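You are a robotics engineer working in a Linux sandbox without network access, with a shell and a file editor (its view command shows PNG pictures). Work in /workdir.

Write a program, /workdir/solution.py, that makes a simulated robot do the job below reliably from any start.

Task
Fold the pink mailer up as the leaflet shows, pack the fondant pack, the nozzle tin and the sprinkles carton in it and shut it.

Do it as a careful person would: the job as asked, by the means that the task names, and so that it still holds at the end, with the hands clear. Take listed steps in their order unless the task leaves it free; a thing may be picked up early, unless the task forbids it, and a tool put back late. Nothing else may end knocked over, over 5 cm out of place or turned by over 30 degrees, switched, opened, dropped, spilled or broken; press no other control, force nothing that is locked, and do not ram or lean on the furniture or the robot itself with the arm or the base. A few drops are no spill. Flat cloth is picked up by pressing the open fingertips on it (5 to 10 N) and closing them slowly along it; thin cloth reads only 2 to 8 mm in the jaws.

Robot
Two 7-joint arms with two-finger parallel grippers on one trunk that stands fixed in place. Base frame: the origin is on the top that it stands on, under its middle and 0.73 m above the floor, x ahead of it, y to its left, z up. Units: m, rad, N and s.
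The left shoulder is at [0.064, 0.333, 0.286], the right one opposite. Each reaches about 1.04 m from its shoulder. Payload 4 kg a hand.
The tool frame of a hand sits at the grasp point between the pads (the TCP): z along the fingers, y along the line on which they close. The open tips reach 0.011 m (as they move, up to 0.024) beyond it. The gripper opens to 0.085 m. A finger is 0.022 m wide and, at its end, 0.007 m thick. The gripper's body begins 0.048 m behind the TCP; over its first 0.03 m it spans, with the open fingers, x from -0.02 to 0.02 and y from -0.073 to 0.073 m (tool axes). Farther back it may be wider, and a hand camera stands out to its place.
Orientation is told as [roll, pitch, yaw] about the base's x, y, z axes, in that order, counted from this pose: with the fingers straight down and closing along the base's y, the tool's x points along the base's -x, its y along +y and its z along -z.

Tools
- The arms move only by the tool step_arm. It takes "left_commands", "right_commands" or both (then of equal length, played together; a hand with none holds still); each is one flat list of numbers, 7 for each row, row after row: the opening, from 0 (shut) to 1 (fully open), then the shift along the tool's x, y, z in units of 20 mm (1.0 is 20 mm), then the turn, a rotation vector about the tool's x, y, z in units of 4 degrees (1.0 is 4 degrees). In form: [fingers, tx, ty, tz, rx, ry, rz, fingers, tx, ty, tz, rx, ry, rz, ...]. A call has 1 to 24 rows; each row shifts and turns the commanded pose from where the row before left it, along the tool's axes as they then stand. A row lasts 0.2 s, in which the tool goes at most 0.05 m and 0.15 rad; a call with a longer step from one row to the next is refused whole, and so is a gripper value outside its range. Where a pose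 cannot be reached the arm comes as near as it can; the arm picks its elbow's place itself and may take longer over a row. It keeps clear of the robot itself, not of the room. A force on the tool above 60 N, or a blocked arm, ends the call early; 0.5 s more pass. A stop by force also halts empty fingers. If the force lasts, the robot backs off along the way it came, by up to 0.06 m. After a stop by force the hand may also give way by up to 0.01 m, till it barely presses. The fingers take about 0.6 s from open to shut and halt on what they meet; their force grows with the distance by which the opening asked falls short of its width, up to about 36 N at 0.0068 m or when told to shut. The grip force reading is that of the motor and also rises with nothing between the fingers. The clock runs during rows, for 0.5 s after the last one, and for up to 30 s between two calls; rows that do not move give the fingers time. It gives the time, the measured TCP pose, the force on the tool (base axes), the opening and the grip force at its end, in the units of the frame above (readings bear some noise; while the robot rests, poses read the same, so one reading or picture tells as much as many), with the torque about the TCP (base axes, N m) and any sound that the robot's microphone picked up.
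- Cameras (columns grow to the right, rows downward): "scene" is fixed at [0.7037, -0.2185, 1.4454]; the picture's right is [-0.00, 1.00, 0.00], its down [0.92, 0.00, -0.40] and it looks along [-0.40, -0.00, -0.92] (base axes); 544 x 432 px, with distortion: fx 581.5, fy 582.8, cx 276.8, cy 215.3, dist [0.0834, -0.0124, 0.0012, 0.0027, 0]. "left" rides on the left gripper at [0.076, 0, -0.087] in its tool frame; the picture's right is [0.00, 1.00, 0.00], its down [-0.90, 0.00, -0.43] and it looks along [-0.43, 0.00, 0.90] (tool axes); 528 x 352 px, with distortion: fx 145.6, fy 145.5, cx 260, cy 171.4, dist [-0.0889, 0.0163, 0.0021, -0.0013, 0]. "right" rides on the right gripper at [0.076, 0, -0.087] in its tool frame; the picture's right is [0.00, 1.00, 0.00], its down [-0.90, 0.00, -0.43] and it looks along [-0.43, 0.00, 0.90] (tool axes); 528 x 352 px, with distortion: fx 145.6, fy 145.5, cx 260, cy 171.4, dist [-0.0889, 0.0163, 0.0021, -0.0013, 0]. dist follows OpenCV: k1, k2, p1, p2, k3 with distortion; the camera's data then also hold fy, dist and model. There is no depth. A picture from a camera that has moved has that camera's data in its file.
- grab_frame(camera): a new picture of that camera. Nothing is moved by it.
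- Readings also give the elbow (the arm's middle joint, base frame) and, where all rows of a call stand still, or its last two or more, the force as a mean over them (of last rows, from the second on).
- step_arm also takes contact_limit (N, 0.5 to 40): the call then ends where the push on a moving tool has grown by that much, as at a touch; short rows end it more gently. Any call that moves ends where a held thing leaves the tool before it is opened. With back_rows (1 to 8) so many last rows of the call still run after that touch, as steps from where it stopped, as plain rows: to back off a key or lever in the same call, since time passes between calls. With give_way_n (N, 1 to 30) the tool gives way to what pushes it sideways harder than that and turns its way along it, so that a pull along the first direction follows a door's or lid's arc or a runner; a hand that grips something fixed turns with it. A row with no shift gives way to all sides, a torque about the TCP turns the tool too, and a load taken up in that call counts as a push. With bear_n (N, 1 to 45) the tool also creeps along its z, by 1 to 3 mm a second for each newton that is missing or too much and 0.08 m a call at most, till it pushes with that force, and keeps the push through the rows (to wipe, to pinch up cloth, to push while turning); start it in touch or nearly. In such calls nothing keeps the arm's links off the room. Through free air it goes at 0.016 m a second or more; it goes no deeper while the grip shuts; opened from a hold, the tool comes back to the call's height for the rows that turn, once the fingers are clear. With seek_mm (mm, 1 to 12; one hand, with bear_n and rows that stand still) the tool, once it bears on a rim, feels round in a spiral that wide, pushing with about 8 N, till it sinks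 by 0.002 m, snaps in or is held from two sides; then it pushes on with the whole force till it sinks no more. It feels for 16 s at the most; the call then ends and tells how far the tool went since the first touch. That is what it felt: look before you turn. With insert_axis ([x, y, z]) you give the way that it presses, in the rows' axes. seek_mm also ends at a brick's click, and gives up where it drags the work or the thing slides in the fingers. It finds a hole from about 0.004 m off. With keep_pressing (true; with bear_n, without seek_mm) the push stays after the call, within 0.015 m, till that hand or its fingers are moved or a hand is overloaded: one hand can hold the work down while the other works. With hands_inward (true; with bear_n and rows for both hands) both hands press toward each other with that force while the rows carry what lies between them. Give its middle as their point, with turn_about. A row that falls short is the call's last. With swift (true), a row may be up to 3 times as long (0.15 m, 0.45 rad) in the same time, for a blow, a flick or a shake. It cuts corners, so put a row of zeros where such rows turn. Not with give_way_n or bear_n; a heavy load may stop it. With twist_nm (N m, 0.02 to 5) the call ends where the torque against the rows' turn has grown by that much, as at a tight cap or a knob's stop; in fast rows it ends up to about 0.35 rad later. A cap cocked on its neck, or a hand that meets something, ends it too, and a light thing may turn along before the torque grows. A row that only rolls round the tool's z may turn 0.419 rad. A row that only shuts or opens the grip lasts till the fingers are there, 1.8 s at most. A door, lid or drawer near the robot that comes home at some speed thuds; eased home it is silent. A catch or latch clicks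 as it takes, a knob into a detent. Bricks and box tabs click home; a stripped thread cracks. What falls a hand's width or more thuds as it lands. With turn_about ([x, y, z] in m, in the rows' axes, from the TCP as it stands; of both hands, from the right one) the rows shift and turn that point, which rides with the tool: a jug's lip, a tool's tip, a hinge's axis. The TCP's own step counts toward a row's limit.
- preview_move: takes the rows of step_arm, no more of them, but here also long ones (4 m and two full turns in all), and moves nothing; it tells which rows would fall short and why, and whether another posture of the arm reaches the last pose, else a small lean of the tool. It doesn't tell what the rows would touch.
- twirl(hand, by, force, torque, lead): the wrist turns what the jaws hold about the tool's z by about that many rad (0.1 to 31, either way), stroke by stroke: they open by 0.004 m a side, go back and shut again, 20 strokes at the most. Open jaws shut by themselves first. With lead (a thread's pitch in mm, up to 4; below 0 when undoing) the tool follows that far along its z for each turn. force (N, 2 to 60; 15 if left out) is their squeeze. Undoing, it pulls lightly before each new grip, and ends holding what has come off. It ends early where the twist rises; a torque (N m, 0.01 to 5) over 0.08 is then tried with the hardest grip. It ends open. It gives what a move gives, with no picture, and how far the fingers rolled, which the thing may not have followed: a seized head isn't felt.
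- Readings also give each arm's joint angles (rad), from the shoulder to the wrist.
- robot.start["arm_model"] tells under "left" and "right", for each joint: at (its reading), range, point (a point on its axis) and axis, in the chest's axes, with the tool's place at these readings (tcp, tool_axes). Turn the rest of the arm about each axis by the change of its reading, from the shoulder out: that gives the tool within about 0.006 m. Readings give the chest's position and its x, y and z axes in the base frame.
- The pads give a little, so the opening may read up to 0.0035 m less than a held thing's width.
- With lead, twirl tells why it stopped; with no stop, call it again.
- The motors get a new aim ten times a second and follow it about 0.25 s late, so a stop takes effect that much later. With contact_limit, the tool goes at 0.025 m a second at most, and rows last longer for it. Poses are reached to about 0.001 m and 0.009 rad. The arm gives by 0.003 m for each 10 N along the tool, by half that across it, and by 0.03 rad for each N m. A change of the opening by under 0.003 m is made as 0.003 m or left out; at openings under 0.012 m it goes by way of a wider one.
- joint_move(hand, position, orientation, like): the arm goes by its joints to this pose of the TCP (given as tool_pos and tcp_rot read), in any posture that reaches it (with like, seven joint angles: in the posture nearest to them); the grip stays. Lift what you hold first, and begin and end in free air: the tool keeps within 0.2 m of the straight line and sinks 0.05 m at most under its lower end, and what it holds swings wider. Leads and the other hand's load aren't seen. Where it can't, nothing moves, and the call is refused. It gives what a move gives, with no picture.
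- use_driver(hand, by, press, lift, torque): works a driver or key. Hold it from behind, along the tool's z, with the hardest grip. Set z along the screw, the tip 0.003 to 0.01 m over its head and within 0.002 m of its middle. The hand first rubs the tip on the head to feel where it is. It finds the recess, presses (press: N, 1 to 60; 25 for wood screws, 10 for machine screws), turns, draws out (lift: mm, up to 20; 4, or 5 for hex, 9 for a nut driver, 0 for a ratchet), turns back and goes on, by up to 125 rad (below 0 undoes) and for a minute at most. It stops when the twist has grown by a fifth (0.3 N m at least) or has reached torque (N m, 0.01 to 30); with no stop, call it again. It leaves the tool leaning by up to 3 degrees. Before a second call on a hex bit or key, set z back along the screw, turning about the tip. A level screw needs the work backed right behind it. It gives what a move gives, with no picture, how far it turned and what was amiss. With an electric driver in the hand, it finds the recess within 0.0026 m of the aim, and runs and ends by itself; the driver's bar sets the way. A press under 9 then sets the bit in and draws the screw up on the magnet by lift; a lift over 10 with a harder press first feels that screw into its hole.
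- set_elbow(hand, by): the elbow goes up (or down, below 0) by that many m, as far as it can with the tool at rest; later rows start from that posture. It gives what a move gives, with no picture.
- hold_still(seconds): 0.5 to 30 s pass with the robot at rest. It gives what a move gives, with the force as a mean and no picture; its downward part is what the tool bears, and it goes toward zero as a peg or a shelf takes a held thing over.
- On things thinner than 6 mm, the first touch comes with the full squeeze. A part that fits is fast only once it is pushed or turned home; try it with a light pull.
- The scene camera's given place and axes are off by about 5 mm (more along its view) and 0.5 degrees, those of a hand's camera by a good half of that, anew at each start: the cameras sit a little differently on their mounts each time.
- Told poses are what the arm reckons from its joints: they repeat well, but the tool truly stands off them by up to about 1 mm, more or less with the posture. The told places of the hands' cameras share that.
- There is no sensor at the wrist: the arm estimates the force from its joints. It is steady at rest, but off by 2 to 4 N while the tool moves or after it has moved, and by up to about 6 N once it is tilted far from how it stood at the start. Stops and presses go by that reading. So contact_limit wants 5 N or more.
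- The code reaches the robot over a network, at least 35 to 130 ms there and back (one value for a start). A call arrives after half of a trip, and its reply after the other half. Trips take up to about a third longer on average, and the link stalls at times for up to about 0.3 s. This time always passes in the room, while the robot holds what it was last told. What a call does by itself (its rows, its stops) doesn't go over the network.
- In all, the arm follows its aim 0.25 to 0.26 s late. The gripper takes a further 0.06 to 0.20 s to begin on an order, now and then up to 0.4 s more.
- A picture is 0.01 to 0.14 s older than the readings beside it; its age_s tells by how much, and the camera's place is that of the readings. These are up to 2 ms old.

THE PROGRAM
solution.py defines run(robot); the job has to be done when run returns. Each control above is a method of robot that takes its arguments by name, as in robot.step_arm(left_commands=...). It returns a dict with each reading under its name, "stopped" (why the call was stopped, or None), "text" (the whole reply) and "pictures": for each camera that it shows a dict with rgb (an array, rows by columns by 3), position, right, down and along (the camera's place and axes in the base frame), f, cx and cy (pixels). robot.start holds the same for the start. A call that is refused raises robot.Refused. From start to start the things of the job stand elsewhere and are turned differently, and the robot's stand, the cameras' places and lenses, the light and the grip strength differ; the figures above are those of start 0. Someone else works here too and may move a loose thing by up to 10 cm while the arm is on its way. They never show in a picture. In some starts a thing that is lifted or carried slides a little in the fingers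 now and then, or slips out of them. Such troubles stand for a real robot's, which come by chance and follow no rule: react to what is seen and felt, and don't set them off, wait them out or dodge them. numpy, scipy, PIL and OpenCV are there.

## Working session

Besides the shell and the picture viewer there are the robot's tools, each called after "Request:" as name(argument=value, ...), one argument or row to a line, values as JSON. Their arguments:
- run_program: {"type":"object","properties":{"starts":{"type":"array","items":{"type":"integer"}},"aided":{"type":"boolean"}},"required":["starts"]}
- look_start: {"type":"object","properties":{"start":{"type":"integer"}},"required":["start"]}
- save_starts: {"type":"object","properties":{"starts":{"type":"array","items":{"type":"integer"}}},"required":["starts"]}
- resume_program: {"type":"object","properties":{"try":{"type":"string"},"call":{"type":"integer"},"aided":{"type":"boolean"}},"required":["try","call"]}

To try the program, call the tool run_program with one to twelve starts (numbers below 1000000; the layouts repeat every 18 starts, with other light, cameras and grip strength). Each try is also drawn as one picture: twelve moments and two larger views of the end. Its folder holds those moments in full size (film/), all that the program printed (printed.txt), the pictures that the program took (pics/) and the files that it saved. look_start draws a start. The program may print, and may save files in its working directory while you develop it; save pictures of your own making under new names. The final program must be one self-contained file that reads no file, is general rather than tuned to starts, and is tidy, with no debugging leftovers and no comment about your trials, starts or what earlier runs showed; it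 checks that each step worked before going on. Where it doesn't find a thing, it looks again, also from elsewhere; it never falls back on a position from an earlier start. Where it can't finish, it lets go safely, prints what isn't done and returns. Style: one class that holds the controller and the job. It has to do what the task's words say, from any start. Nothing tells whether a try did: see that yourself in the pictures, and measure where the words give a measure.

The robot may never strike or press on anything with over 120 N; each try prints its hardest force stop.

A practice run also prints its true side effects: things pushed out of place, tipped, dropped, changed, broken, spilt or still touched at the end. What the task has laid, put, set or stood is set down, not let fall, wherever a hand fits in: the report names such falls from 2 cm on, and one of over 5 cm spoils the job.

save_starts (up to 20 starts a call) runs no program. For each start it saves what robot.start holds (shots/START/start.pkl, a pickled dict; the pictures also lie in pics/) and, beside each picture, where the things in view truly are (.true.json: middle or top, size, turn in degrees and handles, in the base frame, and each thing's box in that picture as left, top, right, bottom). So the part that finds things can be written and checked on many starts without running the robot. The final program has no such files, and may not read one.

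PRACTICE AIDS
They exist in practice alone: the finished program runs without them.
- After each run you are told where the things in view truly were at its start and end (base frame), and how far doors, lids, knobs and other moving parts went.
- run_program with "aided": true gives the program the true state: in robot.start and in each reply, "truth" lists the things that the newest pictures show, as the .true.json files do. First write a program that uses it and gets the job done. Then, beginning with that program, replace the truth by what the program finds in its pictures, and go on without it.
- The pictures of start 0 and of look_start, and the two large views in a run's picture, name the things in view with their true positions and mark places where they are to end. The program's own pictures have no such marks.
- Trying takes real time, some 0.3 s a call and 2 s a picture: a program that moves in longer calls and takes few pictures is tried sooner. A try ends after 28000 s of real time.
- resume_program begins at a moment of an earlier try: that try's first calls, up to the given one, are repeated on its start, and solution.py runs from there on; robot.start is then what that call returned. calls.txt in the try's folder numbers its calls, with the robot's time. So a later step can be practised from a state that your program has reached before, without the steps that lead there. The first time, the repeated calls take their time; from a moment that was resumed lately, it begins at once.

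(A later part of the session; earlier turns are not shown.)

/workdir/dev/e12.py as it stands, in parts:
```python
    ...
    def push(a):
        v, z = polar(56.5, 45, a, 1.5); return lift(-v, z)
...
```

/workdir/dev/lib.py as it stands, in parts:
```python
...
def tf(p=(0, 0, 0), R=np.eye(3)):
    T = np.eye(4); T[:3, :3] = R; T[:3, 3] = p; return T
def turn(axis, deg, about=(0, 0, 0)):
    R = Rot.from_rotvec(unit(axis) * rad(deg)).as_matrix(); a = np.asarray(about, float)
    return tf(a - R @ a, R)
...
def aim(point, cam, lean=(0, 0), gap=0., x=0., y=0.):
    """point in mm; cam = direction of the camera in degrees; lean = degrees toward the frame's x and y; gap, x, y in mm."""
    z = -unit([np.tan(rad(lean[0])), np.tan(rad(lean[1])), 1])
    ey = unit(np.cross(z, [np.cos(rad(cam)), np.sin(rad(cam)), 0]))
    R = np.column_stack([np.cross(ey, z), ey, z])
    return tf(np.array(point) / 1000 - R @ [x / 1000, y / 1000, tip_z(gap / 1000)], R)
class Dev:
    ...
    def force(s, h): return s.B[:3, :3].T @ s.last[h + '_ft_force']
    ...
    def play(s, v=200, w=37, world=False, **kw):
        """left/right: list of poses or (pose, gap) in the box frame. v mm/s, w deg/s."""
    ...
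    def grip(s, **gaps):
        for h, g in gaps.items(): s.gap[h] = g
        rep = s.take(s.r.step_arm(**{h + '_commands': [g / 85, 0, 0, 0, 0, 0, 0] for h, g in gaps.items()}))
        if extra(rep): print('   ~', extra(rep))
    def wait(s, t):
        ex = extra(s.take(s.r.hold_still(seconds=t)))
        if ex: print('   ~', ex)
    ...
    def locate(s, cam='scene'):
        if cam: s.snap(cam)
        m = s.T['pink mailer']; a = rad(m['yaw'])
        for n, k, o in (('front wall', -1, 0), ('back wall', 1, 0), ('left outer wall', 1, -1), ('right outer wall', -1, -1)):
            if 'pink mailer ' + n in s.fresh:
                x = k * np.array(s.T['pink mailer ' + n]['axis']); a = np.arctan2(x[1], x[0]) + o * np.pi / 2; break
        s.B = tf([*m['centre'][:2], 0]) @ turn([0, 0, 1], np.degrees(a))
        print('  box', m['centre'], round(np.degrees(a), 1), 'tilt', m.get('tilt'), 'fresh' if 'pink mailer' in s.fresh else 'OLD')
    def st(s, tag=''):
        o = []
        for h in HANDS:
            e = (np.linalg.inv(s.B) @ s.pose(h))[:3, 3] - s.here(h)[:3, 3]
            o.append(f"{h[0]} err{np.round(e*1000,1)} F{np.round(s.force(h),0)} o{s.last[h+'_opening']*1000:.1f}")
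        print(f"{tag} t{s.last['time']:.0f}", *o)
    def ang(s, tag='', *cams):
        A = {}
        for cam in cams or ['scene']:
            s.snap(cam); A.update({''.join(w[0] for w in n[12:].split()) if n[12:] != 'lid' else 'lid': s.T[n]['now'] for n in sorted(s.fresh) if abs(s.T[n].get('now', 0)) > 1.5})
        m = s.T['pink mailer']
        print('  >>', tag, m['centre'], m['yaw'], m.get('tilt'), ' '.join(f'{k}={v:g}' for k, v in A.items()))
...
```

Request:
resume_program(
  try="027_start8",
  call=229,
  aided=true,
)

```text
start 8: the program ran to its end; ended at 326 s after 34 calls; force stops 0; side effects: kit box left back ear is still touched; kit box right inner is still touched; picture: runs/029_start8/film.png
truly, at the start (base frame, m): pink mailer middle [0.166, -0.06, 0.002], turned 81.0 degrees; fondant pack middle [0.187, -0.383, 0.012], turned 0.0 degrees; pink mailer inside top [0.162, -0.059, 0.003], turned 81.0 degrees; nozzle tin middle [0.157, 0.322, 0.011], turned 93.0 degrees; sprinkles carton middle [0.091, 0.226, 0.013], turned 119.0 degrees; pink mailer right front ear middle [0.269, 0.049, 0.002], turned to -0.0 degrees (shut 90.0, open 0.0); pink mailer left front ear middle [0.228, -0.197, 0.002], turned to -0.0 degrees (shut 90.0, open 0.0); pink mailer right inner wall middle [0.198, 0.134, 0.002], turned to 0.0 degrees (shut 90.0, open 0.0); pink mailer right wall top middle [0.193, 0.103, 0.002], turned to 0.0 degrees (shut 90.0, open 0.0); pink mailer front wall middle [0.25, -0.074, 0.002], turned to 0.0 degrees (shut 90.0, open 0.0); pink mailer right outer wall middle [0.188, 0.071, 0.002], turned to -0.0 degrees (shut 90.0, open 0.0); pink mailer left outer wall middle [0.144, -0.191, 0.002], turned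 to -0.0 degrees (shut 90.0, open 0.0); pink mailer left wall top middle [0.139, -0.222, 0.002], turned to 0.0 degrees (shut 90.0, open 0.0); pink mailer left inner wall middle [0.134, -0.254, 0.002], turned to 0.0 degrees (shut 90.0, open 0.0); pink mailer right back ear middle [0.103, 0.077, 0.002], turned to 0.0 degrees (shut 90.0, open 0.0)
truly, at the end (base frame, m): pink mailer middle [0.315, -0.069, 0.002], turned 111.0 degrees; fondant pack middle [0.187, -0.383, 0.012], turned 0.0 degrees; pink mailer inside top [0.312, -0.07, 0.003], turned 111.0 degrees; nozzle tin middle [0.157, 0.322, 0.011], turned 93.0 degrees; sprinkles carton middle [0.091, 0.226, 0.013], turned 119.0 degrees; pink mailer right wall top middle [0.279, 0.026, 0.062], turned to 50.5 degrees (shut 90.0, open 0.0); pink mailer left back ear middle [0.319, -0.175, 0.031], turned to 89.3 degrees (shut 90.0, open 0.0); pink mailer right inner wall middle [0.284, 0.014, 0.038], turned to 108.0 degrees (shut 90.0, open 0.0); pink mailer right outer wall middle [0.279, 0.028, 0.031], turned to 88.9 degrees (shut 90.0, open 0.0); pink mailer right back ear middle [0.248, 0.013, 0.031], turned to 89.4 degrees (shut 90.0, open 0.0); pink mailer right front ear middle [0.313, 0.038, 0.032], turned to 89.3 degrees (shut 90.0, open 0.0); pink mailer left outer wall middle [0.362, -0.193, 0.002], turned to 0.6 degrees (shut 90.0, open 0.0); pink mailer left front ear middle [0.385, -0.151, 0.032], turned to 85.4 degrees (shut 90.0, open 0.0); pink mailer left inner wall middle [0.373, -0.222, 0.032], turned to 88.5 degrees (shut 90.0, open 0.0); pink mailer left wall top middle [0.374, -0.223, 0.003], turned to 10.2 degrees (shut 90.0, open 0.0); pink mailer left lid wing middle [0.294, -0.198, 0.115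], turned to 0.2 degrees (shut 90.0, open 0.0)
truly, parts that move: pink mailer right front ear turns from 90 (shut) to 0 (open) degrees: -0 at the start, -0 to 91.5 on the way, 89.3 at the end; pink mailer left front ear turns from 90 (shut) to 0 (open) degrees: -0 at the start, -0 to 85.4 on the way, 85.4 at the end; pink mailer right inner wall turns from 90 (shut) to 0 (open) degrees: 0 at the start, 0 to 108.3 on the way, 108 at the end; pink mailer right wall top turns from 90 (shut) to 0 (open) degrees: 0 at the start, 0 to 73.9 on the way, 50.5 at the end; pink mailer front wall turns from 90 (shut) to 0 (open) degrees: 0 at the start, 0 to 0 on the way, 0 at the end; pink mailer right outer wall turns from 90 (shut) to 0 (open) degrees: -0 at the start, -0 to 90.6 on the way, 88.9 at the end; pink mailer left outer wall turns from 90 (shut) to 0 (open) degrees: -0 at the start, -0 to 0.6 on the way, 0.6 at the end; pink mailer left wall top turns from 90 (shut) to 0 (open) degrees: 0 at the start, 0 to 10.2 on the way, 10.2 at the end
  box [0.315, -0.068, 0.002] -248.8 tilt 0 fresh
seat t302 l err[-0.9 -0.1  2.2] F[ 8.  0. 36.] o20.4 r err[-0.2  0.1  0. ] F[-0.  0.  6.] o2.7
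  >> seat [0.315, -0.068, 0.002] 111.0 0 lbe=89.1 lfe=85.4 liw=88.5 lwt=10.2 rbe=92.2 rfe=91.1 riw=103.2 row=90.6 rwt=70.5
seat t306 l err[-1.3 -0.2  4.5] F[ 7. -1. 41.] o20.4 r err[-0.3  0.1  0. ] F[-1.  0.  6.] o2.7
  >> seat [0.315, -0.069, 0.002] 111.0 0 lbe=89.2 lfe=85.4 liw=88.5 lwt=10.2 rbe=92.3 rfe=91.1 riw=102.4 row=90.6 rwt=70.8
seat t309 l err[-1.9 -0.4  6.6] F[ 6.  0. 46.] o20.4 r err[-0.4  0.1  0. ] F[-1.  0.  6.] o2.7
  >> seat [0.315, -0.069, 0.002] 111.0 0 lbe=89.2 lfe=85.4 liw=88.5 lwt=10.2 rbe=92.3 rfe=91.1 riw=101.6 row=90.6 rwt=71.3
seat t312 l err[-2.5 -0.7  8.8] F[ 7.  1. 52.] o20.4 r err[-0.5  0.2  0. ] F[-1.  0.  5.] o2.7
  >> seat [0.315, -0.069, 0.002] 111.0 0 lbe=89.2 lfe=85.4 liw=88.5 lwt=10.2 rbe=92.4 rfe=91.2 riw=100.6 row=90.6 rwt=71.8
seat t315 l err[-2.8 -0.7  8.7] F[ 6.  1. 52.] o20.4 r err[-0.6  0.2 -0.2] F[-1.  0.  6.] o2.7
  >> seat [0.315, -0.069, 0.002] 111.0 0 lbe=89.3 lfe=85.4 liw=88.5 lwt=10.2 rbe=92.4 rfe=91.2 riw=99.9 row=90.6 rwt=72.1
seat t317 l err[-2.9 -0.7  8.7] F[ 6.  1. 51.] o20.4 r err[-0.7  0.3 -0.2] F[-1.  0.  6.] o2.7
  >> seat [0.315, -0.069, 0.002] 111.0 0 lbe=89.3 lfe=85.4 liw=88.5 lwt=10.2 rbe=92.3 rfe=91.5 riw=99 row=90.6 rwt=72.6
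seat t320 l err[-2.8 -0.8  8.4] F[ 5.  0. 52.] o20.4 r err[-0.7  0.3 -0.2] F[-1.  0.  6.] o2.7
  >> seat [0.315, -0.069, 0.002] 111.0 0 lbe=89.3 lfe=85.4 liw=88.5 lwt=10.2 rbe=92.3 rfe=91.5 riw=98.2 row=90.6 rwt=73
seat t322 l err[-2.9 -0.7  8.4] F[ 5.  0. 52.] o20.7 r err[-0.7  0.3 -0.2] F[-2.  0.  5.] o2.7
  >> seat [0.315, -0.069, 0.002] 111.0 0 lbe=89.3 lfe=85.4 liw=88.5 lwt=10.2 rbe=92.3 rfe=91.5 riw=97.4 row=90.6 rwt=73.4
seat t324 l err[-3.  -0.8  8.3] F[ 5.  0. 52.] o20.7 r err[-0.8  0.3 -0.3] F[-2.  0.  6.] o2.7
  >> seat [0.315, -0.069, 0.002] 111.0 0 lbe=89.4 lfe=85.4 liw=88.5 lwt=10.2 rbe=92.3 rfe=91.5 riw=96.5 row=90.6 rwt=73.9
free t326 l err[ -1.8  -0.4 -11.5] F[-1.  0. -0.] o20.4 r err[-0.3  0.2 -0.3] F[-1.  0.  6.] o2.7
  >> free [0.315, -0.069, 0.002] 111.0 0 lbe=89.3 lfe=85.4 liw=88.5 lwt=10.2 rbe=89.4 rfe=89.3 riw=108.1 row=88.9 rwt=50.5
```

```bash
cd /workdir
cat > dev/e26.py <<'E'
def run(robot):
    d = Dev(robot); d.locate('left'); d.gap['right'] = 0
    k = 1; P = 'left'; d.gap[P] = 32
    pad = lambda u, z, gap, lean, v=8, fore=-9: (aim((k * u, v, z), -90, (k * lean, fore), gap=gap, y=-k * gap / 2), gap)
    d.B = tf((.316, -.0695, 0)) @ turn([0, 0, 1], 110.5)
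    G = lambda z, u=100, b=0: turn([0, 1, 0], -k * b, (k * u / 1000, 0, (z + 42) / 1000)) @ aim((k * u, 30, z), -90, (0, -51))
    tq = lambda: print('    torque', d.B[:3, :3].T @ d.last.get('left_wrist_torque', [0, 0, 0]))
    d.play(**{P: [pad(105, 38, 32, 0, 15, -25), pad(105, 42, 32, 0, 30, -51)]}, v=60)
    d.play(**{P: [pad(105, 42, 24, 0, 30, -51), (G(40), 14), (G(34), 0), (G(31), 0)]}, v=20); d.wait(1.5); d.st('pinch'); d.ang('pinch', P, 'right')
    d.grip(**{P: 15})
    for z in (26, 22, 19, 16):
        d.play(**{P: G(z)}, v=30); d.st(f'touch {z}')
        if d.force(P)[2] > 12: break
    d.ang('touch', P, 'right')
    d.play(**{P: [(G(z), 20), (G(z, 99, 9), 20)]}, v=30, w=15); d.wait(1); d.st('rolled'); tq(); d.ang('rolled', P, 'right')
    for i in range(6):
        if d.force(P)[2] < 44: z -= 3.5
        d.play(**{P: G(z, 98.5, 9)}, v=30); d.wait(1); d.st(f'seat {z}'); tq(); d.ang('seat', P, 'right')
        if d.clicks: break
    d.play(**{P: G(42, 100, 0)}, v=60); d.st('free'); d.ang('free', P, 'right')
E
cat dev/lib.py dev/st.py dev/e26.py > solution.py
```

```text
(no output)
```

Request:
resume_program(
  try="026_start8",
  call=192,
  aided=true,
)

```text
start 8: the program ran to its end; ended at 303 s after 44 calls; force stops 0; side effects: kit box left back ear is still touched; kit box right inner is still touched; picture: runs/030_start8/film.png
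truly, at the start (base frame, m): pink mailer middle [0.166, -0.06, 0.002], turned 81.0 degrees; fondant pack middle [0.187, -0.383, 0.012], turned 0.0 degrees; pink mailer inside top [0.162, -0.059, 0.003], turned 81.0 degrees; nozzle tin middle [0.157, 0.322, 0.011], turned 93.0 degrees; sprinkles carton middle [0.091, 0.226, 0.013], turned 119.0 degrees; pink mailer right front ear middle [0.269, 0.049, 0.002], turned to -0.0 degrees (shut 90.0, open 0.0); pink mailer left front ear middle [0.228, -0.197, 0.002], turned to -0.0 degrees (shut 90.0, open 0.0); pink mailer right inner wall middle [0.198, 0.134, 0.002], turned to 0.0 degrees (shut 90.0, open 0.0); pink mailer right wall top middle [0.193, 0.103, 0.002], turned to 0.0 degrees (shut 90.0, open 0.0); pink mailer front wall middle [0.25, -0.074, 0.002], turned to 0.0 degrees (shut 90.0, open 0.0); pink mailer right outer wall middle [0.188, 0.071, 0.002], turned to -0.0 degrees (shut 90.0, open 0.0); pink mailer left outer wall middle [0.144, -0.191, 0.002], turned to -0.0 degrees (shut 90.0, open 0.0); pink mailer left wall top middle [0.139, -0.222, 0.002], turned to 0.0 degrees (shut 90.0, open 0.0); pink mailer left inner wall middle [0.134, -0.254, 0.002], turned to 0.0 degrees (shut 90.0, open 0.0); pink mailer right back ear middle [0.103, 0.077, 0.002], turned to 0.0 degrees (shut 90.0, open 0.0)
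truly, at the end (base frame, m): pink mailer middle [0.312, -0.067, 0.002], turned 112.0 degrees; fondant pack middle [0.187, -0.383, 0.012], turned 0.0 degrees; pink mailer inside top [0.309, -0.069, 0.003], turned 112.0 degrees; nozzle tin middle [0.157, 0.322, 0.011], turned 93.0 degrees; sprinkles carton middle [0.091, 0.226, 0.013], turned 119.0 degrees; pink mailer right wall top middle [0.274, 0.026, 0.062], turned to 49.8 degrees (shut 90.0, open 0.0); pink mailer left back ear middle [0.319, -0.174, 0.032], turned to 87.5 degrees (shut 90.0, open 0.0); pink mailer right inner wall middle [0.278, 0.017, 0.037], turned to 114.6 degrees (shut 90.0, open 0.0); pink mailer right outer wall middle [0.273, 0.029, 0.031], turned to 89.6 degrees (shut 90.0, open 0.0); pink mailer right back ear middle [0.242, 0.012, 0.032], turned to 89.5 degrees (shut 90.0, open 0.0); pink mailer right front ear middle [0.307, 0.039, 0.033], turned to 89.4 degrees (shut 90.0, open 0.0); pink mailer left outer wall middle [0.363, -0.19, 0.002], turned to 0.6 degrees (shut 90.0, open 0.0); pink mailer left front ear middle [0.384, -0.148, 0.032], turned to 85.4 degrees (shut 90.0, open 0.0); pink mailer left inner wall middle [0.375, -0.218, 0.031], turned to 88.5 degrees (shut 90.0, open 0.0); pink mailer left wall top middle [0.375, -0.219, 0.003], turned to 10.2 degrees (shut 90.0, open 0.0); pink mailer left lid wing middle [0.294, -0.197, 0.115], turned to 0.2 degrees (shut 90.0, open 0.0)
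truly, parts that move: pink mailer right front ear turns from 90 (shut) to 0 (open) degrees: -0 at the start, -0 to 90.4 on the way, 89.4 at the end; pink mailer left front ear turns from 90 (shut) to 0 (open) degrees: -0 at the start, -0 to 85.4 on the way, 85.4 at the end; pink mailer right inner wall turns from 90 (shut) to 0 (open) degrees: 0 at the start, 0 to 125.7 on the way, 114.6 at the end; pink mailer right wall top turns from 90 (shut) to 0 (open) degrees: 0 at the start, 0 to 69.3 on the way, 49.8 at the end; pink mailer front wall turns from 90 (shut) to 0 (open) degrees: 0 at the start, 0 to 0 on the way, 0 at the end; pink mailer right outer wall turns from 90 (shut) to 0 (open) degrees: -0 at the start, -0 to 90.5 on the way, 89.6 at the end; pink mailer left outer wall turns from 90 (shut) to 0 (open) degrees: -0 at the start, -0 to 0.7 on the way, 0.6 at the end; pink mailer left wall top turns from 90 (shut) to 0 (open) degrees: 0 at the start, 0 to 10.3 on the way, 10.2 at the end
.1 lfe=85.4 liw=88.5 lwt=10.3 rbe=90 rfe=89.9 riw=123.6 row=90.4 rwt=46.8
touch 26 t277 l err[-1.   0.1  3.2] F[-2. -1.  9.] o16.7 r err[ 1.5 -0.3  0. ] F[ 0. -0.  6.] o2.7
touch 22 t278 l err[-0.9 -0.1  6.2] F[-0. -0. 16.] o16.3 r err[ 1.5 -0.3  0. ] F[ 0. -0.  6.] o2.7
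  >> touch [0.313, -0.068, 0.002] 112.0 0 lbe=88.1 lfe=85.4 liw=88.5 lwt=10.3 rbe=90 rfe=89.9 riw=123 row=90.4 rwt=46.1
rolled t282 l err[-1.9 -0.2  4.4] F[-5.  2. 12.] o20.1 r err[ 1.6 -0.4  0. ] F[ 0. -0.  6.] o2.7
    torque [-0.25 -0.44 -0.15]
  >> rolled [0.313, -0.068, 0.002] 112.0 0 lbe=88.2 lfe=85.4 liw=88.5 lwt=10.2 rbe=90 rfe=89.9 riw=121.7 row=90.4 rwt=53
seat 18.5 t284 l err[-2.  -0.6  6.6] F[-1.  1. 18.] o20.4 r err[ 1.6 -0.4  0. ] F[ 0. -0.  6.] o2.7
    torque [-0.533 -0.484  0.01 ]
  >> seat [0.313, -0.068, 0.002] 112.0 0 lbe=88.2 lfe=85.4 liw=88.5 lwt=10.2 rbe=90.1 rfe=90.3 riw=117.4 row=90.4 rwt=57.4
seat 15.0 t287 l err[-2.1 -0.7  9.7] F[-2.  0. 25.] o20.7 r err[ 1.5 -0.3  0. ] F[ 0. -0.  5.] o2.7
    torque [-0.764 -0.558  0.   ]
  >> seat [0.313, -0.068, 0.002] 112.0 0 lbe=88.2 lfe=85.4 liw=88.5 lwt=10.2 rbe=90 rfe=90.4 riw=115.2 row=90.4 rwt=59.5
seat 11.5 t290 l err[-2.5 -0.9 12.3] F[-1.  0. 31.] o21.1 r err[ 1.5 -0.3  0. ] F[ 0. -0.  6.] o2.7
    torque [-1.052 -0.557 -0.02 ]
  >> seat [0.313, -0.068, 0.002] 112.0 0 lbe=88.2 lfe=85.4 liw=88.5 lwt=10.2 rbe=90 rfe=90.4 riw=110 row=90.4 rwt=64.9
seat 8.0 t293 l err[-2.6 -1.1 14.7] F[-2. -0. 37.] o21.8 r err[ 1.5 -0.3  0. ] F[ 0. -0.  5.] o2.7
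    torque [-1.396 -0.621 -0.04 ]
  >> seat [0.313, -0.068, 0.002] 112.0 0 lbe=88.2 lfe=85.4 liw=88.5 lwt=10.2 rbe=89.8 rfe=89.9 riw=105.7 row=90.3 rwt=69.3
seat 4.5 t296 l err[-2.9 -1.4 18.1] F[-0.  0. 45.] o21.1 r err[ 1.4 -0.3  0. ] F[-0. -0.  5.] o2.7
    torque [-1.642 -0.593  0.03 ]
  >> seat [0.313, -0.068, 0.002] 112.0 0 lbe=88.2 lfe=85.4 liw=88.5 lwt=10.2 rbe=90 rfe=90.1 riw=105.8 row=90.4 rwt=69.2
seat 4.5 t298 l err[-2.9 -1.4 18. ] F[-0.  0. 45.] o21.1 r err[ 1.3 -0.4  0. ] F[-0. -0.  5.] o2.7
    torque [-1.663 -0.563  0.03 ]
  >> seat [0.313, -0.068, 0.002] 112.0 0 lbe=88.2 lfe=85.4 liw=88.5 lwt=10.2 rbe=90 rfe=90.1 riw=105.8 row=90.4 rwt=69.2
   ~ ['stopped in row 3 (left hand): the held thing left the tool; the commanded pose is now the measured one']
free t302 l err[ 0.9  1.  -0.7] F[-3.  1. -2.] o18.7 r err[ 1.7 -0.6  0.5] F[ 0. -0.  2.] o2.7
  >> free [0.312, -0.067, 0.002] 112.0 0 lbe=87.5 lfe=85.4 liw=88.5 lwt=10.2 rbe=89.5 rfe=89.4 riw=114.7 row=89.6 rwt=49.8
```

```bash
cd /workdir; ls dev runs; wc -l dev/*.py
```

```text
dev:
cam.py
e1.py
e10.py
e11.py
e12.py
e13.py
e14.py
e15.py
e16.py
e17.py
e18.py
e19.py
e2.py
e20.py
e21.py
e22.py
e23.py
e24.py
e25.py
e26.py
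e3.py
e4.py
e5.py
e6.py
e7.py
e8.py
e9.py
lib.py
lib0.py
mont.py
rep.py
st.py
t.py
x1.py

runs:
002_start6
003_start8
004_start8
005_start4
006_start4
007_start4
008_start4
009_start4
010_start4
011_start4
012_start4
013_start6
014_start6
015_start8
016_start8
017_start8
018_start8
019_start8
020_start8
021_start8
022_start8
023_start8
024_start8
025_start8
026_start8
027_start8
028_start8
029_start8
030_start8
   21 dev/cam.py
   19 dev/e1.py
   25 dev/e10.py
   18 dev/e11.py
   21 dev/e12.py
   11 dev/e13.py
   10 dev/e14.py
    6 dev/e15.py
    4 dev/e16.py
   10 dev/e17.py
    4 dev/e18.py
   11 dev/e19.py
   38 dev/e2.py
   12 dev/e20.py
   10 dev/e21.py
    5 dev/e22.py
    6 dev/e23.py
   24 dev/e24.py
    8 dev/e25.py
   20 dev/e26.py
   25 dev/e3.py
   18 dev/e4.py
   22 dev/e5.py
   25 dev/e6.py
   24 dev/e7.py
   25 dev/e8.py
   37 dev/e9.py
  134 dev/lib.py
   78 dev/lib0.py
   11 dev/mont.py
  174 dev/rep.py
  148 dev/st.py
    7 dev/t.py
   27 dev/x1.py
 1038 total
```

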